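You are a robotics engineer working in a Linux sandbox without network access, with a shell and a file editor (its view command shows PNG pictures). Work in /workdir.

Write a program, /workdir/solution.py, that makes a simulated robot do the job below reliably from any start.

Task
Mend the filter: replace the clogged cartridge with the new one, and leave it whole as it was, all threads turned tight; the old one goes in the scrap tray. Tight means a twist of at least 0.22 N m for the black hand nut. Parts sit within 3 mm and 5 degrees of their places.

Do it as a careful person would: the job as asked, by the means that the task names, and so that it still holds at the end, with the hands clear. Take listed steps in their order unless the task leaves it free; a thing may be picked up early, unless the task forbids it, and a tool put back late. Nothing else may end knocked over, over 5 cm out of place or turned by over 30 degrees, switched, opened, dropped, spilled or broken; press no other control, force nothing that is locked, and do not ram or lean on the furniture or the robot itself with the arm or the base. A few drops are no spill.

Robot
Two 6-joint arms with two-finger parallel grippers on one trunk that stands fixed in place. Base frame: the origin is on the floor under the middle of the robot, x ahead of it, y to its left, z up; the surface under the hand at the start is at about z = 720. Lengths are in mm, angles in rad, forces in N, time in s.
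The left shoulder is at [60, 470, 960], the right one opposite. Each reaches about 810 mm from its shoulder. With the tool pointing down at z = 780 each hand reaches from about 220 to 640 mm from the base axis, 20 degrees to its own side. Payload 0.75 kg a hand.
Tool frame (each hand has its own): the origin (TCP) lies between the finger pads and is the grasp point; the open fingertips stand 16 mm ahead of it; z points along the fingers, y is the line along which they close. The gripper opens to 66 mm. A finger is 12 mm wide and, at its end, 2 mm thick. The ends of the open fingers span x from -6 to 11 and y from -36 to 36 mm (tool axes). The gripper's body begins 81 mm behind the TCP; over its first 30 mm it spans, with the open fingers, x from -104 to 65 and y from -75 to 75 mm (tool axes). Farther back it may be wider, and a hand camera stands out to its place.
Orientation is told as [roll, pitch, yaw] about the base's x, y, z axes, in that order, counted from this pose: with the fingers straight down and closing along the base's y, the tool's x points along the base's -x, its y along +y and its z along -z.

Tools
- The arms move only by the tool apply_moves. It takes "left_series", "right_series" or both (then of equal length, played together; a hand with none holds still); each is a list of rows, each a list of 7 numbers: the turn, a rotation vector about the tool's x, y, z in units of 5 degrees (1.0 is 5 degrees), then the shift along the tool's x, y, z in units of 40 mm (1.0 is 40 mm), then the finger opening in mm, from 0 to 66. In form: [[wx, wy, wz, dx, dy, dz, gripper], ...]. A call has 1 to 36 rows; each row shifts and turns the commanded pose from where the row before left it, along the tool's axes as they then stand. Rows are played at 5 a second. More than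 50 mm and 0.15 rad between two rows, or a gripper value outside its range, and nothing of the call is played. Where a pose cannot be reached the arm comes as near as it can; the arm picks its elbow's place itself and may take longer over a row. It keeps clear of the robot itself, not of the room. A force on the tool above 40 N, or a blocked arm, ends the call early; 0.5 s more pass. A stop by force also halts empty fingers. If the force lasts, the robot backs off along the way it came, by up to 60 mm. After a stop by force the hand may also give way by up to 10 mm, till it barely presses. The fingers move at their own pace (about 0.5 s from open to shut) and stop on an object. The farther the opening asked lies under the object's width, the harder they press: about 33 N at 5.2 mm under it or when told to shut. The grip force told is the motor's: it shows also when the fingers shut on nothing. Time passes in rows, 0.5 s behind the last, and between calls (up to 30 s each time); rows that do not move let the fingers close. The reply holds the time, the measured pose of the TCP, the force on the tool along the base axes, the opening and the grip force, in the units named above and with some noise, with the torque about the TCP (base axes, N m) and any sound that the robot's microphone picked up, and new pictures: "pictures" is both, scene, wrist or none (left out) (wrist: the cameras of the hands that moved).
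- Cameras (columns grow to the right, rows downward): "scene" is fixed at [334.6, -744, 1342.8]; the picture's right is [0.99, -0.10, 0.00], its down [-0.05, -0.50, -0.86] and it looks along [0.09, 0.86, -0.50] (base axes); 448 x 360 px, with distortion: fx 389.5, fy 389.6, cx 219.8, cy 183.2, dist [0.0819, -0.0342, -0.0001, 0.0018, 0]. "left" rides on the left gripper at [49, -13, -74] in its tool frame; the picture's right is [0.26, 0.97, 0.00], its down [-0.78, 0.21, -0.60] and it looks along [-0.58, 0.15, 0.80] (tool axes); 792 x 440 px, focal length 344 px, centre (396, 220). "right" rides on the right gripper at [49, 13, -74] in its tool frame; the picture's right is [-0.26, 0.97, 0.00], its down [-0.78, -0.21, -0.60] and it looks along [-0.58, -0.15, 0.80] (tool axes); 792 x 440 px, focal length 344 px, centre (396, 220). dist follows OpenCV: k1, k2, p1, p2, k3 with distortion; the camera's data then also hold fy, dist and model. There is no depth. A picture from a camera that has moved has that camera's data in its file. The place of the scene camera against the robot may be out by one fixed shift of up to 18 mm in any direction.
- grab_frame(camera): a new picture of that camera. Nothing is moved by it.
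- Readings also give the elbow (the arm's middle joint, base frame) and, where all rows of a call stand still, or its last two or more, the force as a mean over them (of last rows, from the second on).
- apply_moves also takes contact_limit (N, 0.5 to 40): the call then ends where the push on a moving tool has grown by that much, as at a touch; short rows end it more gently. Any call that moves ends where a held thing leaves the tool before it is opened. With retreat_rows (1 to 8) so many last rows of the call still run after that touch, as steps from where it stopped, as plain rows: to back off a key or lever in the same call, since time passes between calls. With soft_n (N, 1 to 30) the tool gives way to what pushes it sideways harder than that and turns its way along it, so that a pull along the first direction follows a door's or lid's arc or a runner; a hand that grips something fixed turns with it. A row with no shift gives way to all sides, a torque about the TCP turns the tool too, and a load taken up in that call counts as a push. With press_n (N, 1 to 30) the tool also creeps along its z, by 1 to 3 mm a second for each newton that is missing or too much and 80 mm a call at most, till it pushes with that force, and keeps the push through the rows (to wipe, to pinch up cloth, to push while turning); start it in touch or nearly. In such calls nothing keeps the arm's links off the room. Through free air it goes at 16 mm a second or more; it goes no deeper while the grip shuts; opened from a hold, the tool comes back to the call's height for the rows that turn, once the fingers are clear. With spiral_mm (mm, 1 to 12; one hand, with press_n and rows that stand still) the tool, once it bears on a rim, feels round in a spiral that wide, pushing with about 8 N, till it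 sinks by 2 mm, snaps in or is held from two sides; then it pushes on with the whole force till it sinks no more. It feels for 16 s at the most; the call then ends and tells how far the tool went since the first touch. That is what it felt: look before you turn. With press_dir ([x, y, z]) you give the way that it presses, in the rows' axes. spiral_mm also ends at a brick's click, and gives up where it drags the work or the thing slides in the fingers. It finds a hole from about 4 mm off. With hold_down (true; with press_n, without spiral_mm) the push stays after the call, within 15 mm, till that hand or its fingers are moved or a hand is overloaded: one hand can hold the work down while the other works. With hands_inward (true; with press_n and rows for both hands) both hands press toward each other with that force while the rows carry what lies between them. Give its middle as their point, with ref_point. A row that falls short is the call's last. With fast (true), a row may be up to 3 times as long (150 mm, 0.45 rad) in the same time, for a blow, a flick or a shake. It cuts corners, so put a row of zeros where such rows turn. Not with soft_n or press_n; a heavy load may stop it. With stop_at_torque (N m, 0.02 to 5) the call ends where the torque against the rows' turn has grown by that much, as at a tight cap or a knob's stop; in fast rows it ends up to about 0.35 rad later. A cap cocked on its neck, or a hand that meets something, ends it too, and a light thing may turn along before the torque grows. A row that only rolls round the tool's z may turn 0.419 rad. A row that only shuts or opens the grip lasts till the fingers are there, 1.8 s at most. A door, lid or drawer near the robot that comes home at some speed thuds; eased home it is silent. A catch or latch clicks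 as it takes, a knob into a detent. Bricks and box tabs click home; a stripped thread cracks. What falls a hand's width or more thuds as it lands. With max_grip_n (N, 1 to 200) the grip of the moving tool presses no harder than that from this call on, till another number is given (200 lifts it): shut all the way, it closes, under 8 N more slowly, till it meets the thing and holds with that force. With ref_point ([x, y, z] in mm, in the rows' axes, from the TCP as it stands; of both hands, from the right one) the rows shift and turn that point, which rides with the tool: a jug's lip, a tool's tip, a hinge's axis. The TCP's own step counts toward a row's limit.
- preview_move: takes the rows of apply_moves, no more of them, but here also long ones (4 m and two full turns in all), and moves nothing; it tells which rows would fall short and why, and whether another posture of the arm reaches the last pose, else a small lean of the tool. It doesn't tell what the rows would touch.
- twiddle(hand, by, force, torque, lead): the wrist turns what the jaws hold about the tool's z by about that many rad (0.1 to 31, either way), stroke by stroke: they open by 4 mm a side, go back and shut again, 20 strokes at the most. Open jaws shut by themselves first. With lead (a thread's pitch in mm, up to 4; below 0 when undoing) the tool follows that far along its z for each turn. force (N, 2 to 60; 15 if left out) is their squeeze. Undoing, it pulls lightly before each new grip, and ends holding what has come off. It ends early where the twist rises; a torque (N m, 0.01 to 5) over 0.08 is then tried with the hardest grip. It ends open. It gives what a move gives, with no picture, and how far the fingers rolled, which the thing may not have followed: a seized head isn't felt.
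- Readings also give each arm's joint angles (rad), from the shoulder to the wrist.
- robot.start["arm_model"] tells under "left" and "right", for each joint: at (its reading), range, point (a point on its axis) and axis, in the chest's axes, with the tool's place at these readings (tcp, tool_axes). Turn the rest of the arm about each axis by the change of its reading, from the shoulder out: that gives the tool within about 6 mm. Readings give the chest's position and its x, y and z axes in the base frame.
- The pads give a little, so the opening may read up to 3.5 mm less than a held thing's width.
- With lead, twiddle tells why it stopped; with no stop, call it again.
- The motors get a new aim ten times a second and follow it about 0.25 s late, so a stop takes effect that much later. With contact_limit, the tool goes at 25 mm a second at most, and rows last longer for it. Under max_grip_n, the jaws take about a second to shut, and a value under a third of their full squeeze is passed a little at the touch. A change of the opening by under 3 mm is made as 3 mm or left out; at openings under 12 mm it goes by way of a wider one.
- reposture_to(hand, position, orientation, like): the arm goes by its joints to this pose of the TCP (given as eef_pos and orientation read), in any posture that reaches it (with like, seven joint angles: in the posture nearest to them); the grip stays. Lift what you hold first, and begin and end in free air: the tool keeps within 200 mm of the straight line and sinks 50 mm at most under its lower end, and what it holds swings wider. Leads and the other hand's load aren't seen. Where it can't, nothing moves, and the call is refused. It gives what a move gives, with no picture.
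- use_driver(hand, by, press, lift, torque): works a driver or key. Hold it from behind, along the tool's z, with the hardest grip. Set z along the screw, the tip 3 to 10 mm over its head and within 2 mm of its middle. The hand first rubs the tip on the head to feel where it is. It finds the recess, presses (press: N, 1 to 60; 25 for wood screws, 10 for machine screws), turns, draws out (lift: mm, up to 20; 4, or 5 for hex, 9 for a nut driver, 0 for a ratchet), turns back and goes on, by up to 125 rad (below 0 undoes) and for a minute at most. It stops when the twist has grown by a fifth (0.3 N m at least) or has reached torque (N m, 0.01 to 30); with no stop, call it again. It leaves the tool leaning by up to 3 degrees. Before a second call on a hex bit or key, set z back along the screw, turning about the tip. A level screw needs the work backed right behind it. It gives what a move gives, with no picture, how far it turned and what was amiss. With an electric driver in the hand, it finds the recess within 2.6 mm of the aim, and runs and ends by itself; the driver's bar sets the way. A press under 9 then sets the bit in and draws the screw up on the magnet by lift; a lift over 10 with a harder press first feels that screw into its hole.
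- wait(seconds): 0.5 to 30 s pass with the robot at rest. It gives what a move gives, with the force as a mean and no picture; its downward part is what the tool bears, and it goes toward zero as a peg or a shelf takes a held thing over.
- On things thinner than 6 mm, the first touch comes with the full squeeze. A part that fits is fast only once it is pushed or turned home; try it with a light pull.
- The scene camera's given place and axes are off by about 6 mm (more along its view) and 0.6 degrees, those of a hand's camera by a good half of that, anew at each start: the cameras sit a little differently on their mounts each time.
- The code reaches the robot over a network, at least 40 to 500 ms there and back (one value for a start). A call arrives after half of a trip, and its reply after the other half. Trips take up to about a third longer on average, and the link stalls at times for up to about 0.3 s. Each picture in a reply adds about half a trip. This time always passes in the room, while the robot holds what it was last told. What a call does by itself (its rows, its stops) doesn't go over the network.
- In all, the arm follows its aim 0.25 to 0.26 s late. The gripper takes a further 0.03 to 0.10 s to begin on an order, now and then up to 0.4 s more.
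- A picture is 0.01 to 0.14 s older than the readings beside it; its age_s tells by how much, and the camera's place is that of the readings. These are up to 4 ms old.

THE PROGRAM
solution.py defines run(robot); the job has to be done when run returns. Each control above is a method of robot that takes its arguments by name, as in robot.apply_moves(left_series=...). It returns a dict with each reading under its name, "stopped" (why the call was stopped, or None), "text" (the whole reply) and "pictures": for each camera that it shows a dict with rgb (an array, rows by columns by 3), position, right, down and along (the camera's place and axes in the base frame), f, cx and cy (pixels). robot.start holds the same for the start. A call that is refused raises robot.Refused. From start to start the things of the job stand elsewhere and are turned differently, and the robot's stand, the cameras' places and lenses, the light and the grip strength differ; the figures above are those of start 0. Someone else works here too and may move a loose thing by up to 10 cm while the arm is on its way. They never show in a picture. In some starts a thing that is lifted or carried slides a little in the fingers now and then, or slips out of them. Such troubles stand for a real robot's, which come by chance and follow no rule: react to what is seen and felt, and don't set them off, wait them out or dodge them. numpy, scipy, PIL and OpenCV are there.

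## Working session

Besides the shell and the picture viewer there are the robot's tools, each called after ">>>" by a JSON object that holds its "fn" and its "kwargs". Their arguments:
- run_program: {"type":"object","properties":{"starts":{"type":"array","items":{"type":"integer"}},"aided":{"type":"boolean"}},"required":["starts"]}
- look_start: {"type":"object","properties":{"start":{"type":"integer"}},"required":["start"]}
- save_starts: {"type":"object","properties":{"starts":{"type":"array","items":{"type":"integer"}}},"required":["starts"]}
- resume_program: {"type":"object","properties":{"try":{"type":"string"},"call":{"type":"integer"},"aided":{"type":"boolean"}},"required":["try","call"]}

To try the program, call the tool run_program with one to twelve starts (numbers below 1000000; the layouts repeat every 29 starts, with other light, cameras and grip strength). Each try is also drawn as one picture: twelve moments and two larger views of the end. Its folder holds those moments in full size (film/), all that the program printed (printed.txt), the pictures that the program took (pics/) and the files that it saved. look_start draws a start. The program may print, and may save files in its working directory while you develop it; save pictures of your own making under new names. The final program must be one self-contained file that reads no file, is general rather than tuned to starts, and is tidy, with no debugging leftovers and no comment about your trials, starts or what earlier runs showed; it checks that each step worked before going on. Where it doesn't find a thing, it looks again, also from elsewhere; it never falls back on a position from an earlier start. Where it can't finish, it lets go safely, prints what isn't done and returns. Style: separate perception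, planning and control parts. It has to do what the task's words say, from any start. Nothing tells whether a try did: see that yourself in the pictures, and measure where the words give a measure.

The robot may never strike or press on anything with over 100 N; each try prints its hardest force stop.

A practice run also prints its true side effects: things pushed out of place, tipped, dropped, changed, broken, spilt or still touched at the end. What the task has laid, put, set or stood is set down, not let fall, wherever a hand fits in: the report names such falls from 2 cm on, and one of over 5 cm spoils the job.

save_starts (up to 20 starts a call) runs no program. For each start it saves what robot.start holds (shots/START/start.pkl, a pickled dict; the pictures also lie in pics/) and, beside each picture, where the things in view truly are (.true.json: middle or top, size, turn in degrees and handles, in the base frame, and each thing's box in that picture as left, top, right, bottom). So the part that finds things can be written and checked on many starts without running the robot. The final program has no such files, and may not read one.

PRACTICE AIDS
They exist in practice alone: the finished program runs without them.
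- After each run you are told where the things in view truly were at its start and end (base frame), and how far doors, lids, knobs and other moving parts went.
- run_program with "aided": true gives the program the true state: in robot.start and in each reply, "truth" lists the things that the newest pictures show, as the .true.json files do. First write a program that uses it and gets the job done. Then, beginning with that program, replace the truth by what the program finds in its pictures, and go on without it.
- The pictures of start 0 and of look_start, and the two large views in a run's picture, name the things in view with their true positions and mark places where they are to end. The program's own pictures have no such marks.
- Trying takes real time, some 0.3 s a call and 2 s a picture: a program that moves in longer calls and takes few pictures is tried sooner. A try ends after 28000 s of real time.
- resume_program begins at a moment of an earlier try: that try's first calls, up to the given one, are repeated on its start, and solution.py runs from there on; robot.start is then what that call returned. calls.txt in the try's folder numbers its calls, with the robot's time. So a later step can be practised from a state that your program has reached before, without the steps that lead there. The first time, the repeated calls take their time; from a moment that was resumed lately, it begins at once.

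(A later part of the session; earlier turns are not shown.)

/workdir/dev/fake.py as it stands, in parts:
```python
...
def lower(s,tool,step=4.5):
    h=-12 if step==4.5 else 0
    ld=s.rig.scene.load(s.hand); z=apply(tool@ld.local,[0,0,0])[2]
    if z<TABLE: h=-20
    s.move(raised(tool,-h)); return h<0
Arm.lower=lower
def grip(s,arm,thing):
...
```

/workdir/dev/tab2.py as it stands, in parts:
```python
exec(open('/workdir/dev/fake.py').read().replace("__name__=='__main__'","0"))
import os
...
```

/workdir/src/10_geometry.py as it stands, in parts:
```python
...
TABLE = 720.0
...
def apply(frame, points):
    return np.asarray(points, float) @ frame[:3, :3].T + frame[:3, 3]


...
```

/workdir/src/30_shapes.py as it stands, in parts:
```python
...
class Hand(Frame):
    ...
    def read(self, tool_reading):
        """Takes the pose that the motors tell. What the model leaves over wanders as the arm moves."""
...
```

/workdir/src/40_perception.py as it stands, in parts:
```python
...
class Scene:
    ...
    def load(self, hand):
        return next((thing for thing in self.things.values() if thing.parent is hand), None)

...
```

```bash
cd /workdir && cat src/72_handling.py src/74_threading.py src/80_main.py
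```

```text
# ======================================================================================
# The job, part 2: taking things and standing them somewhere
# ======================================================================================

FILTER_WEIGHT = 6.0
NUDGED = spread((1.0, 1.0, 0), (0, 0, 0.02))
SIDE_STEPS = np.array([(0, 0), (0, 0), (2, 0), (-2, 0), (0, 2), (0, -2), (3, 3), (-3, 3), (-3, -3), (3, -3)])

# The stretches of its way down the rod, in heights above its seat, on which a part can catch.
NARROWS = {"new cartridge": ((130, 106), (26, -12)), "housing": ((134, 92), (24, -12)), "nut": ((10, -12),)}


class Handling(Looking):
    def watch(self, arm, point):
        """Has the other hand look at what this one does, leaving it room to swing round."""
        return self.look_at(self.other(arm), point, 330, 0.42, margin=75)

    def holder(self, thing):
        return self.arms[thing.parent.name] if isinstance(thing.parent, Hand) else None

    # ---- taking ----

    def approach(self, arm, thing, tool):
        """Brings the open fingers round a thing, checking on the way. False if the thing has moved meanwhile."""
        planned, entry = thing.position(), entry_depth(thing)

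        def aim(back):
            return backed(pose(thing.position() - planned) @ tool, back)

        self.rest(self.other(arm))
        arm.command_known = False
        for back in (entry + 65, entry):
            self.travel(arm, within_reach(arm.hand, aim(back)))
            if thing not in self.look(arm):
                raise Lost(self.scene.root(thing), "is not seen")
            if np.linalg.norm(thing.position() - planned) > 12:
                return False
        arm.settle(aim(entry - 2), 1.3, 4)
        arm.move(aim(entry - 24), 10)
        if not arm.settle(aim(entry - 24), 2, 4, tries=3):
            raise Trouble(f"the fingers do not go round the {thing.name}")
        arm.move(aim(0), 10)
        if not arm.settle(aim(0), 1.3, 2.5, tries=3) and np.linalg.norm(arm.error(aim(0))) > 4:
            raise Trouble(f"the fingers do not get down to their grip on the {thing.name}")
        return True

    def reach(self, thing, choose):
        """Brings a hand round a thing, in the grasp that choose() gives for where it stands. Returns the arm."""
        for _ in range(4):
            choice = choose()
            if choice is None:
                raise Trouble(f"the {thing.name} cannot be reached")
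            if self.approach(self.arms[choice[0].name], thing, choice[1]):
                return self.arms[choice[0].name]
        raise Lost(self.scene.root(thing), "does not stay in its place")

    def grip(self, arm, thing):
        if abs(arm.fingers(0) - WIDTH[thing.name]) > 3.5:
            raise Lost(self.scene.root(thing), f"is not where the fingers sought the {thing.name}")

    def lift(self, arm, thing):
        """Draws a gripped thing straight out of its place; or, if the filter would come along, leaves it there."""
        place, start, standing, foot = place_of(thing), arm.hand.pose(), thing.local, self.base.position()
        held = inverse(start) @ thing.pose()
        held[1, 3] -= apply(held, UP * GRIP_HEIGHT[thing.name])[1]  # the pads have centred it
        thing.reset(arm.hand, held, spread(1.0, (0.015, 0.015, 0.03)))
        for height in (10, 22) if place.on_rod else ():
            arm.move(raised(start, height), 4, free=False)
            self.base.loosen(NUDGED)
            seen = self.base in self.look(self.other(arm))
            risen = arm.error(start)[2]
            if risen < height - (8 if seen else 5) or np.linalg.norm(self.base.position() - foot) > 4:
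                arm.move(start, 4, free=False)
                thing.reset(self.base, standing, spread(0.5, (0.002, 0.002, 0.05)))
                return False
        arm.move(raised(start, place.headroom()), 15)
        self.look(arm)
        return True

    def take(self, thing, onward=None):
        """Takes a thing; if that can be, in a grasp with which it can be stood at the place. Returns the arm."""
        def choose():
            return self.planner.grasp(thing, place_of(thing), onward) or self.planner.grasp(thing, place_of(thing))

        arm = self.reach(thing, choose)
        if thing.parent is self.base:
            self.watch(arm, thing.position() + UP * 60)
        self.grip(arm, thing)
        if not self.lift(arm, thing):
            raise Trouble(f"the {thing.name} does not come off")
        return arm

    def fetch(self, thing, place):
        """Gets a thing into a hand that can stand it at the place, by way of the table if need be."""
        for _ in range(3):
            arm = self.holder(thing) or self.take(thing, place)
            if self.planner.placing(arm.hand, thing, place)[1] is not None:
                return arm
            self.park(arm, thing, place)
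        raise Trouble(f"the place for the {thing.name} cannot be reached")

    # ---- standing ----

    def standing(self, thing, place, height=0.0, aside=(0, 0)):
        """The tool pose, turned least from the present one, at which the held thing is upright over the place."""
        return pose(place.position() + np.r_[aside, height], righted(thing.pose())) @ inverse(thing.local)

    def carry(self, arm, thing, place):
        """Carries a held thing to above a place, and makes sure that the place is still there."""
        for _ in range(4):
            planned, tool = place.position(), self.planner.placing(arm.hand, thing, place)[1]
            if tool is None:
                raise Trouble(f"the place for the {thing.name} cannot be reached")
            self.rest(self.other(arm))
            above = within_reach(arm.hand, raised(tool, CARRY_LEVEL - planned[2]))
            self.go(arm, self.planner.way_over(arm.hand, thing, above))
            seen = self.look(arm)
            if place.on_rod or place.support and place.support not in seen:
                seen += self.watch(arm, planned + UP * (100 if place.on_rod else 30))
            if place.support and place.support not in seen:
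                raise Lost(place.support, "is not seen")
            if np.linalg.norm(place.position() - planned) < 10:
                return
        raise Lost(place.support, "does not stay in its place")

    def line_up(self, arm, thing, place, height, aside):
        """Holds a thing upright at a height over its place on the rod, as both cameras see it."""
        arm.move(self.standing(thing, place, height, aside), 12)
        for _ in range(4):
            thing.loosen(spread(0.4, 0.004))
            if self.base not in self.look(arm) + self.look(self.other(arm)):
                raise Lost(self.base, "is not seen")
            tool, foot = self.standing(thing, place, height, aside), thing.local[:3, 3]
            far = np.hypot(*arm.error(tool, foot)[:2]) > 2.5 or lean(thing.pose()) > 0.03
            if arm.settle(tool, 0.9, 2.5, foot) and not far:
                return

    def height_over(self, arm, thing, place):
        """How far a held thing is above its place on the rod, as the other hand sees it."""
        thing.loosen(spread((0.5, 0.5, 2.0), 0.004))
        self.base.loosen(NUDGED)
        self.look(arm)
        self.look(self.other(arm))
        return thing.position()[2] - place.position()[2]

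    def mount(self, arm, thing, place):
        """Lets a held thing down the rod until it bears on its place; where it catches, tries a little to each side."""
        for top, bottom in NARROWS[thing.name]:
            for aside in SIDE_STEPS:
                self.line_up(arm, thing, place, top, aside)
                stopped = arm.lower(self.standing(thing, place, bottom, aside), 9 if bottom > 0 else 4.5)
                if not stopped and bottom > 0 or stopped and abs(self.height_over(arm, thing, place)) < 2:
                    break
            else:
                raise Trouble(f"the {thing.name} does not go home")

    def set_down(self, arm, thing, place):
        """Lets a held thing down until the table or the tray bears it."""
        arm.move(self.standing(thing, place, 45))
        self.look(arm)
        arm.move(self.standing(thing, place, 7), 10)
        if not arm.lower(self.standing(thing, place, -20)) or thing.position()[2] - place.position()[2] > 14:
            raise Trouble(f"the {thing.name} does not come to stand")

    def leave(self, arm, thing, place):
        """From now on a held thing is reckoned as standing at the place."""
        frame = pose(np.r_[thing.position()[:2], place.position()[2]], righted(thing.pose()))
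        local = inverse(place.support.pose()) @ frame if place.support else frame
        thing.reset(place.support, local, spread((1, 1, 0.5) if place.on_rod else (2, 2, 0), (0, 0, 0.05)))

    def let_go(self, arm, thing):
        """Opens the fingers, draws them off a thing and checks that it has stayed."""
        arm.relax()
        arm.fingers(66)
        arm.move(within_reach(arm.hand, backed(arm.hand.pose(), entry_depth(thing) + 6)), 15)
        if thing not in self.look(arm):
            raise Lost(self.scene.root(thing), "is not seen")

    def put(self, arm, thing, place):
        self.carry(arm, thing, place)
        (self.mount if place.on_rod else self.set_down)(arm, thing, place)
        self.leave(arm, thing, place)
        self.let_go(arm, thing)

    def park(self, arm, thing, onward=None):
        """Stands a held thing on a free spot of the table, from which it can be brought to the onward place."""
        def usable(spot):
            return self.planner.placing(arm.hand, thing, spot)[0] < 1.2 and self.planner.grasp(thing, spot, onward)

        hands = {arm.hand, self.nearest(onward.position())[0].hand if onward else arm.hand}
        self.put(arm, thing, self.planner.parking(thing, hands, usable))

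    def shift_filter(self, shifts):
        """Lifts the whole filter just off the table and moves it by one of the shifts that shifts() offers."""
        plans = []

        def choose():
            plans.append(self.planner.shifting(shifts()))
            return plans[-1]

        arm = self.reach(self.nut, choose)
        self.grip(arm, self.nut)
        start = arm.hand.pose()
        goal = pose(plans[-1][2]) @ start
        for tool in (raised(start, 18), raised(goal, 18), raised(goal, 3)):
            arm.move(tool, 5, free=False, push=-FILTER_WEIGHT, strained=True)
        arm.lower(raised(goal, -15))
        self.base.local = pose(arm.error(start) * [1, 1, 0]) @ self.base.local
        self.base.loosen(spread((5, 5, 0), (0, 0, 0.05)))
        self.let_go(arm, self.nut)


# ======================================================================================
# The job, part 3: undoing the nut and doing it up
# ======================================================================================

LEAD = THREAD_PITCH / (2 * np.pi)
SWING = 2.6  # the hand rolls so far to either side
TIGHT = 0.42  # N m at the wrist: 0.22 are asked for, and the wrist's friction and noise take up to 0.1
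TIGHT_ENOUGH = 0.33  # where the twist gets no higher, because the pads or the base slip
LOOSE = 0.2  # a nut that runs freely stays under this
SEAT_STIFFNESS = 1.3  # N m for each rad, once the nut bears on the housing


class Threading(Handling):
    """The upright hand turns the nut with its last joint; positive angles do it up."""

    def nut_height(self):
        return self.nut.local[2, 3] - SEATS["nut"]

    def bring_near(self):
        """Moves the filter closer if it stands too far off for an upright hand to turn the nut."""
        for _ in range(4):
            if min(range_to(hand, self.base.position()) for hand in self.scene.hands.values()) < TURNING_RANGE:
                return
            self.home = self.base.position() if self.home is None else self.home
            self.shift_filter(self.planner.shifts_into_range)
        raise Trouble("the filter cannot be brought within reach")

    def put_back(self):
        """Moves the filter back to where it stood, if it has been brought closer."""
        for _ in range(3):
            if self.home is not None and np.linalg.norm(self.home - self.base.position()) > 15:
                self.shift_filter(lambda: [self.home - self.base.position()])

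    def stroke_pose(self, hand, roll=0.0):
        centre = self.nut.position() + UP * GRIP_HEIGHT["nut"]
        return tool_pose(centre, heading_to(hand, centre), roll=roll)

    def stroke_angle(self, arm):
        across = self.stroke_pose(arm.hand)[:3, :3].T @ arm.hand.pose()[:3, 0]
        return np.arctan2(across[1], across[0])

    def reach_nut(self):
        def choose():
            hand = self.nearest(self.nut.position())[0].hand
            return (hand, self.stroke_pose(hand)) if reachable(hand, self.stroke_pose(hand)) else None

        arm = self.reach(self.nut, choose)
        self.watch(arm, self.base.position() + UP * 110)
        return arm

    def turn_nut(self, arm, angle, pace=0.41, **options):
        """Rolls the gripping hand, and takes it that the nut has followed. Returns whether it was stopped."""
        start = arm.joints()[5]
        stopped = arm.roll(angle, pace, **options)
        turned, height = arm.joints()[5] - start, self.nut_height()
        drop = np.clip(turned * LEAD, min(0.0, height - THREAD_LENGTH), max(0.0, height))
        self.nut.local = pose(UP * -drop) @ self.nut.local @ pose(turn=UP * -turned)
        self.nut.loosen(spread((0.1, 0.1, 0.05 + 0.04 * abs(turned)), (0, 0, 0.03)))
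        self.base.loosen(NUDGED * min(1.0, abs(turned)))
        return bool(stopped)

    def regrip(self, arm, roll):
        """Takes a new grip on the nut, with the hand rolled to an angle."""
        arm.fingers(52)
        if not arm.command_known:
            arm.synchronise()
        arm.roll(roll - self.stroke_angle(arm))
        if self.nut not in self.look(arm):
            raise Lost(self.base, "is not seen")
        arm.settle(self.stroke_pose(arm.hand, self.stroke_angle(arm)), 1.0, 2.0)
        self.grip(arm, self.nut)

    def break_loose(self, arm):
        """Starts the nut, bearing down so that the base does not spin instead; if it does, it is turned back."""
        for push in (12, 22):
            self.regrip(arm, SWING)
            arm.bear_down(push)
            self.turn_nut(arm, -0.45, 0.08)
            loose = abs(arm.twist()) < LOOSE
            if not loose:
                self.turn_nut(arm, 0.45, 0.08)
            arm.relax()
            if loose:
                return
        raise Trouble("the nut does not come loose")

    def undo(self, arm):
        """Turns the nut off its thread and lifts it."""
        self.break_loose(arm)
        left = (THREAD_LENGTH - self.nut_height()) / LEAD + 2.5
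        for _ in range(16):
            # An odd stroke comes first, so that the nut leaves the thread in the middle of a whole one.
            stroke = left % (2 * SWING) if left > 2 * SWING and left % (2 * SWING) > 0.5 else 2 * SWING
            self.regrip(arm, stroke - SWING)
            self.turn_nut(arm, -stroke)
            left -= stroke
            if left < 0.6 and self.lift(arm, self.nut):
                return
        raise Trouble("the nut does not come off")

    def start_thread(self):
        """Sets the nut on the rod, with the hand rolled back for a stroke. Returns the arm."""
        place = Place(self.base, UP * (SEATS["nut"] + THREAD_LENGTH))
        arm = self.fetch(self.nut, place)
        self.carry(arm, self.nut, place)
        arm.roll(-SWING - arm.joints()[5])
        self.mount(arm, self.nut, place)
        self.leave(arm, self.nut, place)
        return arm

    def run_down(self, arm):
        """Turns the gripped nut, stroke by stroke, until it meets resistance. False if it never does."""
        for _ in range(12):
            arm.bear_down(7)
            pace = 0.41 if self.nut_height() > 2 else 0.2
            met = self.turn_nut(arm, 2 * SWING, pace, stop_at_torque=0.12) or arm.twist() > LOOSE
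            arm.relax()
            self.regrip(arm, -SWING)
            if met:
                return True
        return False

    def tighten(self, arm):
        """Winds the gripped nut on in short steps until it is tight. False if it turns on freely."""
        arm.bear_down(12)
        start, step, twists, tight = arm.joints()[5], 0.1, [0.0], False
        while not tight and arm.joints()[5] - start < 1.0:
            self.turn_nut(arm, step, 0.08)
            twists.append(arm.twist())
            tight = twists[-1] >= TIGHT or min(twists[-3:]) >= TIGHT_ENOUGH
            step = np.clip((TIGHT + 0.06 - twists[-1]) / SEAT_STIFFNESS, 0.06, 0.2)
        arm.relax()
        return tight

    def do_up(self, arm):
        """Runs the gripped nut down and tightens it. False if it does not go down or stays loose."""
        for _ in range(3):
            if not self.run_down(arm):
                return False
            if self.tighten(arm):
                return self.nut_height() < 2.5
            self.regrip(arm, -SWING)
        return False


# ======================================================================================
# The job, part 4: the steps in their order, and what to do when one fails
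# ======================================================================================

class Job(Threading):
    def seat(self, thing):
        return Place(self.base, UP * SEATS[thing.name])

    def bring(self, thing, place):
        if thing.parent is not place.support:
            self.put(self.fetch(thing, place), thing, place)

    def remove_nut(self):
        if self.nut.parent is self.base:
            self.bring_near()
            self.undo(self.reach_nut())
        if self.holder(self.nut):
            self.park(self.holder(self.nut), self.nut, self.seat(self.nut))

    def remove_housing(self):
        if self.housing.parent:
            self.park(self.holder(self.housing) or self.take(self.housing), self.housing, self.seat(self.housing))

    def scrap_old(self):
        self.bring(self.old, Place(self.tray, UP * TRAY_FLOOR))

    def fit_new(self):
        self.bring(self.new, self.seat(self.new))

    def fit_housing(self):
        self.bring(self.housing, self.seat(self.housing))

    def fit_nut(self):
        if self.nut.parent is self.base:
            self.bring_near()
            arm = self.reach_nut()
            self.regrip(arm, -SWING)
        else:
            arm = self.start_thread()
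        if not self.do_up(arm):
            self.undo(arm)
            raise Trouble("the nut does not go down on its thread")
        self.let_go(arm, self.nut)

    def clear_hands(self):
        for arm in self.arms.values():
            self.rest(arm)

    def withdraw(self, arm):
        """Gets a hand out from among the things, with what it holds."""
        arm.synchronise()
        load, tool = self.scene.load(arm.hand), arm.hand.pose()
        if load:
            arm.move(within_reach(arm.hand, raised(tool, max(0.0, CARRY_LEVEL - load.position()[2]))), 15)
        else:
            arm.fingers(66)
            if tool[2, 3] < CARRY_LEVEL + 40:
                arm.move(within_reach(arm.hand, backed(tool, 70)), 15)

    def recover(self, trouble):
        """Gets the hands clear and finds again what is lost."""
        for arm in self.arms.values():
            self.withdraw(arm)
        if isinstance(trouble, Lost) and not self.holder(trouble.thing):
            self.scene.forget(trouble.thing)
        lost = [thing for thing in self.scene.things.values() if not thing.known and thing.parent is None]
        self.find(lost, [thing.position()[:2] for thing in lost if thing.position().any()])

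    def attempt(self, step):
        """Does a step; each one can be begun again from wherever it has failed."""
        trouble = None
        for _ in range(5):
            try:
                if trouble:
                    self.recover(trouble)
                return step()
            except (Trouble, self.rig.robot.Refused) as error:
                print(f"Trouble: {error}")
                trouble = error
        raise trouble

    def give_up(self):
        """Stands what is held on the table, lets go and gets the hands clear."""
        for arm in self.arms.values():
            try:
                self.withdraw(arm)
                if self.scene.load(arm.hand):
                    self.park(arm, self.scene.load(arm.hand))
                self.rest(arm)
            except (Trouble, self.rig.robot.Refused) as error:
                print(f"The {arm.side} hand could not get clear: {error}")

    def mend(self):
        steps = [("find the parts", self.survey), ("take the nut off", self.remove_nut),
                 ("take the housing off", self.remove_housing), ("put the old cartridge in the tray", self.scrap_old),
                 ("put the new cartridge in", self.fit_new), ("put the housing on", self.fit_housing),
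                 ("do the nut up tight", self.fit_nut), ("put the filter back in its place", self.put_back),
                 ("get the hands clear", self.clear_hands)]
        for index, (_, step) in enumerate(steps):
            try:
                self.attempt(step)
            except (Trouble, self.rig.robot.Refused):
                self.give_up()
                print("Not done: " + "; ".join(name for name, _ in steps[index:]) + ".")
                return
        print("The filter is mended.")


def run(robot):
    Job(robot).mend()
```

```bash
cd /workdir && cat src/20_estimation.py src/30_shapes.py
```

```text
# ======================================================================================
# Estimation: one Kalman filter over the arms' errors and the things' poses
# ======================================================================================

def spread(shift, turn):
    """Six standard deviations; either half may be given as one number or as three."""
    return np.r_[np.broadcast_to(shift, 3), np.broadcast_to(turn, 3)].astype(float)


class Belief:
    """The covariance of the errors of all frames, six numbers for each."""

    def __init__(self):
        self.frames = []
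        self.covariance = np.zeros((0, 0))

    def add(self, frame, sigma):
        self.frames.append(frame)
        self.covariance = block_diag(self.covariance, np.diag(sigma ** 2))
        return slice(len(self.covariance) - 6, len(self.covariance))

    def save(self):
        return self.covariance.copy(), [(frame.parent, frame.local) for frame in self.frames]

    def restore(self, saved):
        self.covariance = saved[0].copy()
        for frame, (parent, local) in zip(self.frames, saved[1]):
            frame.parent, frame.local = parent, local

    def update(self, measure, stages):
        """Iterated update; returns by how many standard deviations the frames had to move.

        measure(stage) gives the Jacobian of what was measured, its information matrix and its pull.
        """
        total = np.zeros(len(self.covariance))
        for stage in stages:
            jacobian, information, pull = measure(stage)
            cross = self.covariance @ jacobian.T
            weight = np.linalg.inv(np.eye(len(pull)) + information @ jacobian @ cross)
            force = weight @ (pull + information @ jacobian @ total)
            step, total = cross @ force - total, cross @ force
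            for frame in self.frames:
                frame.correct(step[frame.index])
        self.covariance -= cross @ weight @ information @ cross.T
        self.covariance = (self.covariance + self.covariance.T) / 2
        return np.sqrt(max(force @ jacobian @ total, 0.0))


class Frame:
    """A pose against a parent frame (None: the room), known up to a small motion in its own axes."""

    def __init__(self, belief, parent, local, sigma):
        self.belief, self.parent, self.local = belief, parent, local
        self.index = belief.add(self, sigma)

    def pose(self):
        return self.parent.pose() @ self.local if self.parent else self.local

    def position(self):
        return self.pose()[:3, 3]

    def motions(self):
        return adjoint(self.pose())

    def jacobian(self):
        result = self.parent.jacobian() if self.parent else np.zeros((6, len(self.belief.covariance)))
        result[:, self.index] += self.motions()
        return result

    def correct(self, step):
        self.local = self.local @ pose(step[:3], step[3:])

    def loosen(self, sigma):
        self.belief.covariance[self.index, self.index] += np.diag(sigma ** 2)

    def reset(self, parent, local, sigma):
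        self.parent, self.local = parent, local
        self.belief.covariance[self.index] = self.belief.covariance[:, self.index] = 0
        self.loosen(sigma)


class Linkage(Frame):
    """The end of an arm: its joints are read with fixed offsets, which are what is estimated."""

    def __init__(self, belief, shoulder, sigma):
        super().__init__(belief, shoulder, np.zeros(6), sigma)
        self.reading = np.zeros(6)

    def pose(self):
        return self.parent.pose() @ forward(self.reading + self.local)[0]

    def motions(self):
        return adjoint(self.parent.pose()) @ forward(self.reading + self.local)[1]

    def correct(self, step):
        self.local = self.local + step

    def reading_for(self, tool):
        return backward(inverse(self.parent.pose()) @ tool) - self.local


# ======================================================================================
# Perception, part 1: the shapes and colours of the things
# ======================================================================================

# Mean and spread of ln(blue/green), ln(red/green) and ln(green), each less that of the table top.
COLOURS = {
    "wood": ((0.00, 0.00, -0.05), (0.08, 0.05, 0.35)),
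    "pale": ((0.40, -0.11, 0.25), (0.14, 0.08, 0.28)),
    "dark": ((0.50, -0.14, -1.15), (0.14, 0.09, 0.45)),
    "blue": ((0.97, -0.59, -0.70), (0.16, 0.14, 0.50)),
    "red": ((0.40, 0.93, -1.10), (0.22, 0.22, 0.50)),
    "brown": ((0.15, 0.22, -0.50), (0.12, 0.09, 0.40)),
}
SIDES = np.array([[np.cos(a), np.sin(a), 0] for a in np.arange(16) * np.pi / 8] + [UP, -UP])


def rings(*profile, lobes=0.0):
    """Corners of a round piece from (radius, height) pairs; lobes makes it six-sided."""
    angle = np.arange(48) * np.pi / 24
    scale = 1 - lobes * np.cos(3 * angle) ** 2
    return np.vstack([np.c_[r * scale * np.cos(angle), r * scale * np.sin(angle), 0 * angle + z] for r, z in profile])


def block(x_range, y_range, corner, *profile):
    """Corners of a box with round upright edges, from (inset, height) pairs."""
    angle = (np.linspace(0, 1, 8) + np.arange(4)[:, None]).ravel() * np.pi / 2
    x = np.where(np.repeat([1, 0, 0, 1], 8), x_range[1] - corner, x_range[0] + corner)
    y = np.where(np.repeat([1, 1, 0, 0], 8), y_range[1] - corner, y_range[0] + corner)
    return np.vstack([np.c_[x + (corner - inset) * np.cos(angle), y + (corner - inset) * np.sin(angle), 0 * angle + z]
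                      for inset, z in profile])


class Part:
    """A convex piece of a thing. One without a colour is not looked for, but it hides and obstructs."""

    def __init__(self, points, colour=None):
        self.points, self.colour = points, colour
        self.extent = (points @ SIDES.T).max(0)
        self.skin = points[::max(1, len(points) // 32)]

    def distances(self, points):
        """How far points in the thing's frame lie outside each bounding plane."""
        return points @ SIDES.T - self.extent

    def hides(self, eye, points, margin):
        near, far = self.distances(eye) - margin, self.distances(points) - margin
        crossing = near / np.where(near == far, 1e-9, near - far)
        enters = np.where(near > 0, np.where(far > 0, np.inf, crossing), 0).max(1)
        leaves = np.where((near <= 0) & (far > 0), crossing, 1).min(1)
        return enters <= leaves


def cartridge_parts(colour):
    return [Part(rings((21.6, 0), (21.85, 0.3), (21.85, 5.4)), "dark"), Part(rings((21.5, 5.4), (21.5, 94.6)), colour),
            Part(rings((21.85, 94.6), (21.85, 99.7), (21.6, 100)), "dark")]


# Every thing has its origin in the middle of its underside; the base has it under the rod.
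SHAPES = {
    "base": [Part(block((-55, 95.4), (-50, 50), 18.7, (2.5, 0), (0, 2.3), (0, 23), (2.9, 26)), "pale"),
             Part(rings((4, 26), (4, 154))),
             Part(block((62, 78), (-8, 8), 7, (0, 26), (0, 104))),
             Part(block((66, 142), (-6, 6), 5, (0, 68), (0, 104))),
             Part(block((14, 26), (50, 68), 1, (0, 7), (0, 19)))],
    "housing": [Part(rings((29.3, 0.6), (29.3, 6.9)), "blue"), Part(rings((28.5, 8), (28.5, 109))),
                Part(rings((29.8, 110), (29.8, 116.1), (27.9, 118)), "blue")],
    "nut": [Part(rings((10.1, 0), (10.1, 13.4)), "dark"),
            Part(rings((18.7, 13.4), (18.7, 24.5), (16.7, 26), lobes=0.19), "dark")],
    "old cartridge": cartridge_parts("brown"),
    "new cartridge": cartridge_parts("pale"),
    "tray": [Part(block((-75, 75), (-69.7, 69.7), 11.5, (2.4, 0), (0, 32.3), (1.2, 33.5)), "red")],
}

# Glossy sides can mirror the table and vanish against it; the rims of these top faces show then.
TOP_FACES = {
    "base": Part(block((-55, 95.4), (-50, 50), 18.7, (0.3, 24.2)), "pale"),
    "housing": Part(rings((29.6, 116.6)), "blue"),
    "nut": Part(rings((18.6, 24.5), lobes=0.19), "dark"),
}

# How high above the table each part's underside lies in the whole filter.
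SEATS = {"old cartridge": 34.0, "new cartridge": 34.0, "housing": 26.0, "nut": 144.0}
WIDTH = {"nut": 35.5, "housing": 58.6, "old cartridge": 43.2, "new cartridge": 43.2}  # as the fingers read it
ROD_TOP, TRAY_FLOOR, THREAD_PITCH, THREAD_LENGTH = 154.0, 4.0, 1.25, 7.2

# The hand, in the tool frame. A finger's points are given outwards from the face of its pad.
FINGER_TIP = np.array([[15.2, 15.7, -18], [8.7, 0.2, 15.6], [-1.2, -0.2, 14.56], [-15.7, 3.85, -24.9]])
FINGER_ROOT = np.array([[20, 34, -42], [20, 75, -55], [-27, 6, -55], [-20, 75, -62]])
GRIPPER_BODY = Part(block((-104, 65), (-75, 75), 20, (0, -200), (0, -81)))
CAMERA_BODY = Part(block((35, 80), (-36, 36), 5, (0, -105), (0, -62)))
CAMERA_MOUNT = {
    "left": pose([48.5, -12.8, -74.5], Rotation.from_matrix(
        [[0.2559, -0.7759, -0.5766], [0.9667, 0.2053, 0.1528], [0, -0.5965, 0.8026]]).as_matrix()),
    "right": pose([48.6, 12.7, -73.7], Rotation.from_matrix(
        [[-0.2559, -0.7759, -0.5766], [0.9667, -0.2053, -0.1528], [0, -0.5965, 0.8026]]).as_matrix()),
}


def finger_points(points, gap, side):
    return (points + [0, gap / 2, 0]) * [1, side, 1]


def hand_parts(gap):
    sections = [[(-7, 12, 0, 8, 0), (-2, 9, 0, 2, 16)], [(-16, 16, 0, 19, -25), (-7, 12, 0, 8, 0)],
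                [(-25, 22, 0, 42, -81), (-16, 16, 0, 19, -25)]]
    fingers = [np.array([[x, y, z] for x0, x1, y0, y1, z in section for x in (x0, x1) for y in (y0, y1)])
               for section in sections]
    return [GRIPPER_BODY, CAMERA_BODY] + [Part(finger_points(f, gap, side)) for f in fingers for side in (1, -1)]


class Thing(Frame):
    """A rigid thing of the job. It is unknown until it has been found."""

    def __init__(self, belief, name):
        super().__init__(belief, None, pose(), spread(0, 0))
        self.name, self.parts, self.known = name, SHAPES[name], False
        corners = np.vstack([part.points for part in self.parts])
        self.height, self.radius = corners[:, 2].max(), np.hypot(*corners[:, :2].T).max()

    def outline(self, view):
        """For each coloured part: points on its outline (base frame), their outward normals, and the part."""
        frame, face = self.pose(), TOP_FACES.get(self.name)
        for part in self.parts + ([face] if face else []):
            corners = apply(frame, part.points)
            pixels, depth = view.project(corners)
            if part.colour and depth.min() > 15:
                if part is not face:
                    corners = corners[cv2.convexHull(pixels.astype(np.float32), returnPoints=False).ravel()]
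                yield *view.trace(np.vstack([corners, corners[0]])), part


class Hand(Frame):
    """The tool frame, with the arm's chain of frames behind it and the camera's on it."""

    def __init__(self, belief, side):
        shoulder = Frame(belief, None, pose(SHOULDER[side]), spread(4, (0.015, 0.015, 0.001)))
        self.linkage = Linkage(belief, shoulder, np.array([0.02, 0.02, 0.02, 0.05, 0.035, 0.05]))
        super().__init__(belief, self.linkage, pose(), spread(0, 0))
        self.mount = Frame(belief, self, CAMERA_MOUNT[side], spread(3, 0.005))
        self.camera = Frame(belief, self.mount, pose(), spread(0, 0))
        self.name, self.gap = side, 66.0

    @property
    def parts(self):
        return hand_parts(self.gap)

    def read(self, tool_reading):
        """Takes the pose that the motors tell. What the model leaves over wanders as the arm moves."""
        reading = backward(pose(-SHOULDER[self.name]) @ tool_reading)
        kept = np.exp(-np.linalg.norm(reading - self.linkage.reading) / 0.7)
        self.linkage.reading = reading
        self.local = blend(pose(), self.local, kept)
        self.belief.covariance[self.index] *= kept
        self.belief.covariance[:, self.index] *= kept
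        self.loosen(spread(0.5, 0.0015) * np.sqrt(1 - kept ** 2))

    def reading_for(self, tool):
        return self.linkage.reading_for(tool @ inverse(self.local))

    def outline(self, view):
        for side in (1, -1):
            corners = finger_points(FINGER_TIP, self.gap, side)
            yield *view.trace(apply(self.pose(), corners)), Part(corners, "shade")
```

```bash
cd /workdir && cat src/40_perception.py; cat dev/full.py dev/devlog.py dev/exp.py
```

```text
# ======================================================================================
# Perception, part 2: fitting outlines to pictures
# ======================================================================================

def sample(image, pixels):
    pixels = pixels.astype(np.float32)
    return cv2.remap(image, pixels[..., 0], pixels[..., 1], cv2.INTER_LINEAR, borderMode=cv2.BORDER_REPLICATE)


class View:
    """A picture of a hand's camera, with a likelihood map for each colour."""

    def __init__(self, picture, hand, wood):
        self.hand, self.focal = hand, picture["f"]
        self.centre = np.array([picture["cx"], picture["cy"]]) - 0.5
        self.image = cv2.GaussianBlur(picture["rgb"].astype(np.float32), (0, 0), 0.7)
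        red, green, blue = np.moveaxis(np.log(self.image + 6), 2, 0)
        tints = np.dstack([blue - green, red - green, green])
        woody = (np.abs(tints[..., 0] + 0.57) < 0.17) & (np.abs(tints[..., 1] - 0.2) < 0.13) & (green > 4.2)
        self.wood = np.median(tints[woody], axis=0) if woody.mean() > 0.08 else wood
        scores = np.array([-0.5 * (((tints - np.float32(self.wood + mean)) / np.float32(sigma)) ** 2).sum(2)
                           for mean, sigma in COLOURS.values()])
        scores = np.exp(scores - scores.max(0))
        self.maps = dict(zip(COLOURS, scores / scores.sum(0)))
        self.maps["shade"] = np.clip(1.4 * (self.wood[2] - green) + 0.2, 0, 1).astype(np.float32)
        self.aim()
        self.mask_fingers()

    def aim(self):
        self.camera = self.hand.camera.pose()

    def project(self, points):
        local = apply(inverse(self.camera), points)
        return local[..., :2] / np.maximum(local[..., 2:], 1) * self.focal + self.centre, local[..., 2]

    def mask_fingers(self):
        covered = np.zeros(self.image.shape[:2], np.uint8)
        for side in (1, -1):
            corners = finger_points(np.vstack([FINGER_TIP, FINGER_ROOT]), self.hand.gap, side)
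            pixels = self.project(apply(self.hand.pose(), corners))[0]
            cv2.fillConvexPoly(covered, cv2.convexHull(np.int32(np.clip(pixels, -5000, 5000))), 1)
        self.clear = cv2.dilate(covered, np.ones((11, 11), np.uint8)) == 0

    def shows(self, pixels, past_fingers=True):
        """Which pixels lie in the picture and are not covered by the hand's own fingers."""
        size = np.array(self.clear.shape[::-1])
        inside = ((pixels > 4) & (pixels < size - 5)).all(-1)
        column, row = np.moveaxis(np.clip(pixels, 0, size - 1).astype(int), -1, 0)
        return inside & self.clear[row, column] if past_fingers else inside

    def trace(self, corners):
        """Points along a chain of corners, a few pixels apart, and the normals in the picture."""
        pixels = self.project(corners)[0]
        steps = np.diff(pixels, axis=0)
        lengths = np.linalg.norm(steps, axis=1) + 1e-9
        ends = np.cumsum(lengths)
        along = np.arange(1, ends[-1], max(3.5, ends[-1] / 300))
        k = np.searchsorted(ends, along)
        share = 1 - (ends[k] - along) / lengths[k]
        normals = steps[k, ::-1] * [1, -1] / lengths[k, None]
        normals *= np.sign(((pixels[k] - pixels.mean(0)) * normals).sum(1))[:, None]
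        return corners[k] + (corners[k + 1] - corners[k]) * share[:, None], normals

    def profiles(self, image, pixels, normals, offsets):
        line = pixels[:, None] + normals[:, None] * offsets[:, None]
        tangents = (normals[:, ::-1] * [-1, 1])[:, None]
        return sum(sample(image, line + tangents * aside) for aside in (-1.3, 0, 1.3)) / 3

    def edges(self, pixels, normals, colour, reach):
        """How far along each normal the colour ends, and how well that shows (0 to 1).

        Glare can take the colour off a surface, so close to the expected place any sharp step counts in part.
        """
        if reach > 3:
            offsets = np.arange(-reach - 2.0, reach + 2.1)
            values = self.profiles(self.maps[colour], pixels, normals, offsets)
            slopes, offsets = values[:, :-4] - values[:, 4:], offsets[2:-2]
            found = slopes.max(1) > 0.3
        else:
            offsets = np.arange(-reach - 2.0, reach + 2.1, 0.5)
            values = self.profiles(self.image, pixels, normals, offsets)
            contrast = values[:, offsets < -1.5].mean(1) - values[:, offsets > 1.5].mean(1)
            values = (values * contrast[:, None]).sum(2)
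            slopes, offsets = values[:, :-2] - values[:, 2:], offsets[1:-1]
            sides = self.profiles(self.maps[colour], pixels, normals, np.array([-5.0, -3, 3, 5]))
            strength = (contrast ** 2).sum(1)
            coloured = sides[:, :2].max(1) - sides[:, 2:].min(1) > 0.35
            found = np.maximum(coloured & (strength > 12 ** 2), 0.6 * ((strength > 25 ** 2) & (slopes.max(1) > 0.25 * strength)))
        weighted = slopes * np.exp(-0.5 * (offsets / reach) ** 2)
        best = np.clip(weighted.argmax(1), 1, len(offsets) - 2)
        before, peak, after = (slopes[np.arange(len(best)), best + k] for k in (-1, 0, 1))
        fraction = np.clip((before - after) / (2 * np.minimum(before - 2 * peak + after, -1e-6)), -1, 1)
        distances = offsets[best] + fraction * (offsets[1] - offsets[0])
        return distances, found * (np.abs(distances) < reach)


class Fit:
    """Moves the estimate so that the outlines of some things lie on the edges in a view."""

    REACHES = (20, 14, 10, 7, 5, 4, 3, 2, 2)

    def __init__(self, view, things, others):
        self.view, self.things, self.others = view, things, others
        self.count, self.support, self.surprise = 0, 0.0, 0.0

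    def arcs(self):
        """The visible stretches of outline: (thing, part, points, pixels, normals)."""
        view, result = self.view, []
        view.aim()
        solids = [(other, inverse(other.pose()), other.parts) for other in self.others if other is not view.hand]
        for thing in self.things:
            for points, normals, part in thing.outline(view):
                pixels = view.project(points)[0]
                seen = view.shows(pixels, past_fingers=thing is not view.hand)
                for other, frame, solid in solids if thing is not view.hand else []:
                    eye, local = apply(frame, view.camera[:3, 3]), apply(frame, points)
                    for piece in solid:
                        if piece is not part and seen.any():
                            seen[seen] = ~piece.hides(eye, local[seen], -0.7 if other in self.things else 1.5)
                if seen.sum() > 2:
                    result.append((thing, part, points[seen], pixels[seen], normals[seen]))
        return result

    def gradients(self, points, normals):
        """How each point's distance along its normal changes with a small motion of the thing."""
        local = apply(inverse(self.view.camera), points)
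        slope = np.c_[normals, -(normals * local[:, :2]).sum(1) / local[:, 2]] * self.view.focal / local[:, 2:]
        slope = slope @ self.view.camera[:3, :3].T
        return np.c_[slope, np.cross(points, slope)]

    def jacobian(self, thing):
        return thing.jacobian() - self.view.hand.camera.jacobian()

    def uncertainty(self, arcs):
        """Three standard deviations of the outline's place, in pixels."""
        worst = 0.0
        for thing, _, points, _, normals in arcs:
            rows = self.gradients(points[::3], normals[::3]) @ self.jacobian(thing)
            worst = max(worst, ((rows @ thing.belief.covariance) * rows).sum(1).max())
        return 3 * np.sqrt(worst)

    def best_shift(self, arcs, reach):
        steps = np.arange(-reach, reach + 1.0, 2)
        shifts = np.dstack(np.meshgrid(steps, steps)).reshape(-1, 1, 2)
        score = 0
        for _, part, _, pixels, normals in arcs:
            image = self.view.maps[part.colour]
            contrast = sample(image, pixels - 3 * normals + shifts) - sample(image, pixels + 3 * normals + shifts)
            score = score + contrast.sum(1) / np.sqrt(len(pixels))
        return shifts[np.argmax(score * (1 - 0.2 * (shifts ** 2).sum((1, 2)) / reach ** 2)), 0]

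    def measure(self, stage):
        reach, shift = stage
        size = 6 * len(self.things)
        information, pull, hits = np.zeros((size, size)), np.zeros(size), []
        for thing, part, points, pixels, normals in self.arcs():
            if shift is None:
                distances, found = self.view.edges(pixels, normals, part.colour, reach)
                scale = max(0.6, reach / 4)
                weights = found ** 2 / (1 + (distances / (2 * scale if reach > 3 else scale)) ** 2) / (2 * scale) ** 2
                hit = found * (np.abs(distances) < 1.2)
                hits.append(hit[hit > 0] if part in TOP_FACES.values() else hit)  # a rim need not show
            else:
                distances, weights = normals @ shift, np.full(len(points), 0.01)
            rows = self.gradients(points, normals)
            common = rows.T @ weights / (weights.sum() + 1 / 0.35 ** 2)  # blur widens a whole outline alike
            own = slice(6 * self.things.index(thing), 6 * self.things.index(thing) + 6)
            information[own, own] += rows.T @ (rows * weights[:, None]) - np.outer(common, rows.T @ weights)
            pull[own] += rows.T @ (weights * distances) - common * (weights @ distances)
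        self.count = sum(map(len, hits))
        self.support = sum(map(np.sum, hits)) / max(self.count, 1)
        return np.vstack([self.jacobian(thing) for thing in self.things]), information, pull

    def run(self, least_support=0.5, reach=None):
        """True if the things show where they are believed to be; None if too little of them can show."""
        belief, hand = self.view.hand.belief, self.view.hand
        saved = belief.save()
        hand.camera.reset(hand.mount, pose(), spread(0.15, 0.0012))
        arcs = self.arcs()
        if sum(len(arc[2]) for arc in arcs) < 20:
            return None
        reach = reach or np.clip(self.uncertainty(arcs), 4, 50)
        stages = [(r, None) for r in self.REACHES if r <= reach]
        if reach > 8:
            stages = [(reach, self.best_shift(arcs, reach))] + stages
        self.surprise = belief.update(self.measure, stages)
        if self.count >= 20 and self.support >= least_support and self.surprise < 6:
            return True
        belief.restore(saved)
        self.view.aim()
        return False


def stances(thing):
    """The turns in which a thing may stand on the table."""
    count, span = {"base": (24, 2 * np.pi), "tray": (10, np.pi), "nut": (3, np.pi / 3)}.get(thing.name, (1, 0))
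    return [pose(UP * TABLE, UP * span * k / count) for k in range(count)]


def colour_patches(group):
    """Points, in the first thing's frame, at which a colour should show: in the parts, and round the foot."""
    root, patches = group[0], []
    for thing in group:
        for part in thing.parts:
            if part.colour:
                middle, picked = part.points.mean(0), part.points[np.arange(16) * 37 % len(part.points)]
                inner = middle + (picked - middle) * np.tile([[0.6], [0.85]], (8, 1))
                patches.append((apply(inverse(root.pose()) @ thing.pose(), inner), part.colour))
    foot = np.vstack([part.points for part in root.parts if part.colour])
    apron = (foot[(foot @ SIDES[:16].T).argmax(0)] + 12 * SIDES[:16]) * [1, 1, 0]
    return patches + [(apron, "wood")]


def candidates(view, group, near, radius, count=4):
    """The poses on the table at which the picture best has the colours of a thing and what it carries."""
    steps = np.arange(-radius, radius + 1, 7.0)
    grid = np.stack(np.meshgrid(near[0] + steps, near[1] + steps, [0.0]), -1).reshape(-1, 3)
    grid = grid[(grid[:, 0] > 200) & view.shows(view.project(grid + UP * (TABLE + 20))[0])]
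    patches, turns = colour_patches(group), stances(group[0])
    scores = np.zeros((len(turns), len(grid)))
    for score, turn in zip(scores, turns):
        alive = np.arange(len(grid))
        for points, colour in patches:
            if len(alive):
                pixels = view.project(grid[alive, None] + apply(turn, points))[0]
                seen = view.shows(pixels)
                match = (sample(view.maps[colour], pixels) * seen).sum(1) / np.maximum(seen.sum(1), 1)
                score[alive] += seen.mean(1) * np.log((0.1 + match) / 0.4)
                alive = alive[score[alive] > -1.0]
    result = []
    while len(result) < count and scores.size and scores.max() > 0.6:
        turn, place = np.unravel_index(scores.argmax(), scores.shape)
        result.append(pose(grid[place]) @ turns[turn])
        scores[:, np.linalg.norm(grid - grid[place], axis=1) < 25] = 0
    return result


class Scene:
    """What is known of the things and the hands, kept up to date from pictures."""

    ON_TABLE = np.array([1.0, 1.0, 0.0, 0.0, 0.0, 1.0])

    def __init__(self):
        self.belief = Belief()
        self.hands = {side: Hand(self.belief, side) for side in HANDS}
        self.things = {name: Thing(self.belief, name) for name in SHAPES}
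        self.wood = {side: np.array([-0.54, 0.2, 4.95]) for side in HANDS}
        self.cells = np.stack(np.meshgrid(np.arange(180, 760, 10.0), np.arange(-560, 480, 10.0), [TABLE]), -1)[:, :, 0]
        self.bare = np.zeros(self.cells.shape[:2], bool)
        base = self.things["base"]
        for name, height in SEATS.items():
            if name != "new cartridge":
                self.things[name].reset(base, pose(UP * height), spread((0.5, 0.5, 0.2), (0.002, 0.002, 0.05)))

    def solids(self):
        return [thing for thing in self.things.values() if thing.known] + list(self.hands.values())

    def group(self, thing):
        """A thing together with what it carries."""
        return [thing] + [other for other in self.things.values() if other.parent is thing]

    def root(self, thing):
        """What a thing stands on or in; the thing itself if that is the table."""
        return thing.parent if isinstance(thing.parent, Thing) else thing

    def load(self, hand):
        return next((thing for thing in self.things.values() if thing.parent is hand), None)

    def forget(self, thing):
        """Keeps of a thing's place only that it is likely to be on the table nearby."""
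        thing.reset(None, pose(np.r_[thing.position()[:2], TABLE]), spread(0, 0))
        for member in self.group(thing):
            member.known = False

    def view(self, side, picture):
        hand = self.hands[side]
        axes = Rotation.from_matrix(np.array([picture["right"], picture["down"], picture["along"]]).T)
        hand.read(pose(picture["position"], axes.as_matrix()) @ inverse(CAMERA_MOUNT[side]))
        hand.camera.reset(hand.mount, pose(), spread(0, 0))
        view = View(picture, hand, self.wood[side])
        self.wood[side] = view.wood
        return view

    def fit(self, view, things, **options):
        return Fit(view, things, self.solids()).run(**options)

    def fit_fingers(self, view):
        found = self.fit(view, [view.hand])
        view.mask_fingers()
        return found

    def search(self, view, thing, near=(500, -50), radius=520):
        """Looks for a thing that stands somewhere on the table."""
        group, saved = self.group(thing), self.belief.save()
        known, best = thing.known, (0.0, saved)
        for member in group:
            member.known = True
        for guess in candidates(view, group, near, radius):
            thing.reset(None, guess, self.ON_TABLE * spread(40, 0.3))
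            fit = Fit(view, group, self.solids())
            if fit.run(least_support=0.6, reach=20) and fit.support * np.sqrt(fit.count) > best[0]:
                best = (fit.support * np.sqrt(fit.count), self.belief.save())
            self.belief.restore(saved)
            view.aim()
        self.belief.restore(best[1])
        view.aim()
        for member in group:
            member.known = known or best[0] > 0
        return bool(best[0] > 0)

    def check(self, view, thing):
        """Fits a thing where it is believed to be or, if it fits better there, to where it has slid or been moved."""
        group, before = self.group(thing), self.belief.save()
        fit = Fit(view, group, self.solids())
        found = fit.run(least_support=0.4)
        if found is None or found and fit.support > 0.7:
            return found
        after = self.belief.save()
        self.belief.restore(before)
        thing.loosen(spread(5, 0.08) if thing.parent else self.ON_TABLE * spread(10, 0.1))
        if self.fit(view, group, least_support=max(0.6, fit.support + 0.12)):
            return True
        self.belief.restore(after)
        view.aim()
        return found or (thing.parent is None and fit.support < 0.3 and self.search(view, thing, thing.position(), 130))

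    def observe(self, view):
        """Checks every known thing against a view. Returns those that showed."""
        seen = []
        for thing in self.things.values():
            if thing.known and not isinstance(thing.parent, Thing) and self.check(view, thing):
                seen += self.group(thing)
        if seen:
            pixels = view.project(self.cells)[0]
            self.bare |= view.shows(pixels) & (sample(view.maps["wood"], pixels) > 0.7)
        return seen
traced(Handling,'approach','lift','take','carry','line_up','mount','set_down','let_go','park','height_over','shift_filter')
traced(Threading,'undo','break_loose','start_thread','run_down','tighten','do_up')
traced(Job,'recover','give_up')
traced(Arm,'lower','press','fingers')
_tw=Arm.twist
def _twist(s):
    r=_tw(s); state(s,'twist %.2f'%r); return r
Arm.twist=_twist
_st=Arm.settle
def _settle(s,tool,*a,**k):
    n=len(s.rig.robot.log); r=_st(s,tool,*a,**k); n=len(s.rig.robot.log)-n
    SET.append(n)
    if not r: print('   settle failed',n,s.error(tool))
    return r
Arm.settle=_settle; SET=[]
def run(robot):
    robot=Logged(robot)
    try:
        J=Job(robot)
        if 'SNAP' in globals(): restore(J,SNAP); resumed(J)
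        else: J.mend()
        print('settles',np.bincount(SET),'calls',len(robot.log),'t',J.rig.reply['clock'])
        for a in J.arms.values(): print(a.side,'friction',a.friction*1e3,'bias',a.bias*1e3)
    except Exception: traceback.print_exc()
    finally: robot.save()


# ---- development wrapper (not part of the final program) ----
import pickle, time, traceback
class Logged:
    def __init__(s, robot):
        s.r = robot; s.start = robot.start; s.Refused = robot.Refused; s.log = []; s.rec('start', {}, robot.start)
    def rec(s, name, kw, r):
        d = {k: v for k, v in r.items() if k != 'pictures'}
        d['pictures'] = {c: {**{k: v for k, v in p.items() if k != 'rgb'}, 'png': cv2.imencode('.png', p['rgb'][..., ::-1])[1]} for c, p in (r.get('pictures') or {}).items()}
        s.log.append((name, kw, d))
    def note(s, **kw): s.log[-1][2].setdefault('notes', []).append(kw)
    def __getattr__(s, name):
        def f(**kw):
            r = getattr(s.r, name)(**kw); s.rec(name, kw, r); return r
        return f
    def save(s): pickle.dump(s.log, open('log.pkl', 'wb'))
np.set_printoptions(precision=1, suppress=True, linewidth=200)
VERBOSE[:]=['base','nut']
def resumed(J):
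    def tr(tag,arm,goal):
        print('  ',tag,'err',arm.error(goal),'F',arm.value('ft_force')); J.rig.robot.grab_frame(camera=J.other(arm).side); truth(J.rig,VERBOSE)
    home=J.base.position()
    for shifts in (J.planner.shifts_into_range, lambda:[home-J.base.position()]):
        plan=J.planner.shifting(J.nut,shifts()); print(plan[0].name,lean(plan[1]),plan[2])
        arm=J.reach(J.nut,lambda:plan); J.watch(arm,J.base.position()+UP*80); J.grip(arm,J.nut)
        st=arm.hand.pose()
        for h in (6,12,18):
            arm.move(raised(st,h),4,free=False); tr('up %d'%h,arm,st)
        for sh in (.5,1):
            g=pose(plan[2]*sh)@st; arm.move(raised(g,18),5,free=False); tr('over',arm,g)
        print(arm.lower(raised(g,-15))); tr('down',arm,g)
        J.base.local=pose(arm.error(st)*[1,1,0])@J.base.local; J.base.loosen(spread((5,5,0),(0,0,.05)))
        J.let_go(arm,J.nut)
```

```bash
cd /workdir && export OMP_NUM_THREADS=1 && python3 - <<'E'
s=open('dev/fake.py').read()
s=s.replace("""    ld=s.rig.scene.load(s.hand); z=apply(tool@ld.local,[0,0,0])[2]
    if z<TABLE: h=-20
""","""    ld=s.rig.scene.load(s.hand)
    if ld is None: h=-15
    elif apply(tool@ld.local,[0,0,0])[2]<TABLE: h=-20
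""")
open('dev/fake.py','w').write(s)
E
(timeout 560 python3 dev/fake.py 5 15 22 2>&1 | tail -20) & (timeout 560 python3 dev/fake.py 11 18 2>&1 | tail -20); wait
```

```text
   slide ('left', np.float64(0.15), [-0.89, 0.75, 1.02, -0.0, 1.23, -0.0], array([-14.9,  18.3,   0. ]))
   slide ('left', np.float64(0.15), [-0.89, 0.65, 1.19, -0.0, 1.15, 0.0], array([ 14.9, -18.3,   0. ]))
The filter is mended.
11 nut l0.15 ->base nut l0.00 ->(380,240) hou l0.15 ->(360,319) old l0.15 ->tray new r0.45 ->base hou l0.15 ->base nut l0.00 ->base nut l0.15 ->base | calls 234 rows 1602 looks 93 cpu 5
   slide ('left', np.float64(0.15), [-0.83, 0.75, 1.01, 0.0, 1.23, 0.0], array([-16.4,  17.9,   0. ]))
   slide ('left', np.float64(0.15), [-0.83, 0.65, 1.19, 0.0, 1.15, 0.0], array([ 16.4, -17.9,   0. ]))
The filter is mended.
18 nut l0.15 ->base nut l0.00 ->(380,270) hou l0.15 ->(340,199) old l0.15 ->tray new r0.45 ->base hou l0.15 ->base nut l0.00 ->base nut l0.15 ->base | calls 234 rows 1567 looks 93 cpu 5
   slide ('left', np.float64(0.15), [-0.65, 0.81, 0.89, 0.0, 1.29, 0.0], array([-30.5,  23.3,   0. ]))
   slide ('left', np.float64(0.15), [-0.65, 0.65, 1.19, 0.0, 1.15, -0.0], array([ 30.5, -23.3,   0. ]))
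The filter is mended.
5 nut l0.15 ->base nut l0.00 ->(380,280) hou l0.15 ->(339,69) old l0.15 ->tray new l0.45 ->base hou l0.15 ->base nut l0.00 ->base nut l0.15 ->base | calls 233 rows 1609 looks 93 cpu 5
   slide ('left', np.float64(0.15), [-0.66, 0.87, 0.79, -0.0, 1.34, -0.0], array([-38.2,  29.5,   0. ]))
   slide ('left', np.float64(0.15), [-0.66, 0.65, 1.19, 0.0, 1.15, -0.0], array([ 38.2, -29.5,   0. ]))
The filter is mended.
15 nut l0.15 ->base nut l0.00 ->(380,280) hou l0.15 ->(339,79) old l0.15 ->tray new r0.15 ->(380,-109) new l0.45 ->base hou l0.15 ->base nut l0.00 ->base nut l0.15 ->base | calls 249 rows 1737 looks 99 cpu 6
   slide ('left', np.float64(0.15), [-0.83, 0.8, 0.92, 0.0, 1.28, -0.0], array([-23.6,  25.7,   0. ]))
   slide ('left', np.float64(0.15), [-0.83, 0.65, 1.19, -0.0, 1.15, 0.0], array([ 23.6, -25.7,   0. ]))
The filter is mended.
22 nut l0.15 ->base nut l0.00 ->(380,260) hou l0.15 ->(339,189) old l0.15 ->tray new l0.15 ->base hou l0.15 ->base nut l0.00 ->base nut l0.15 ->base | calls 233 rows 1547 looks 93 cpu 4
```

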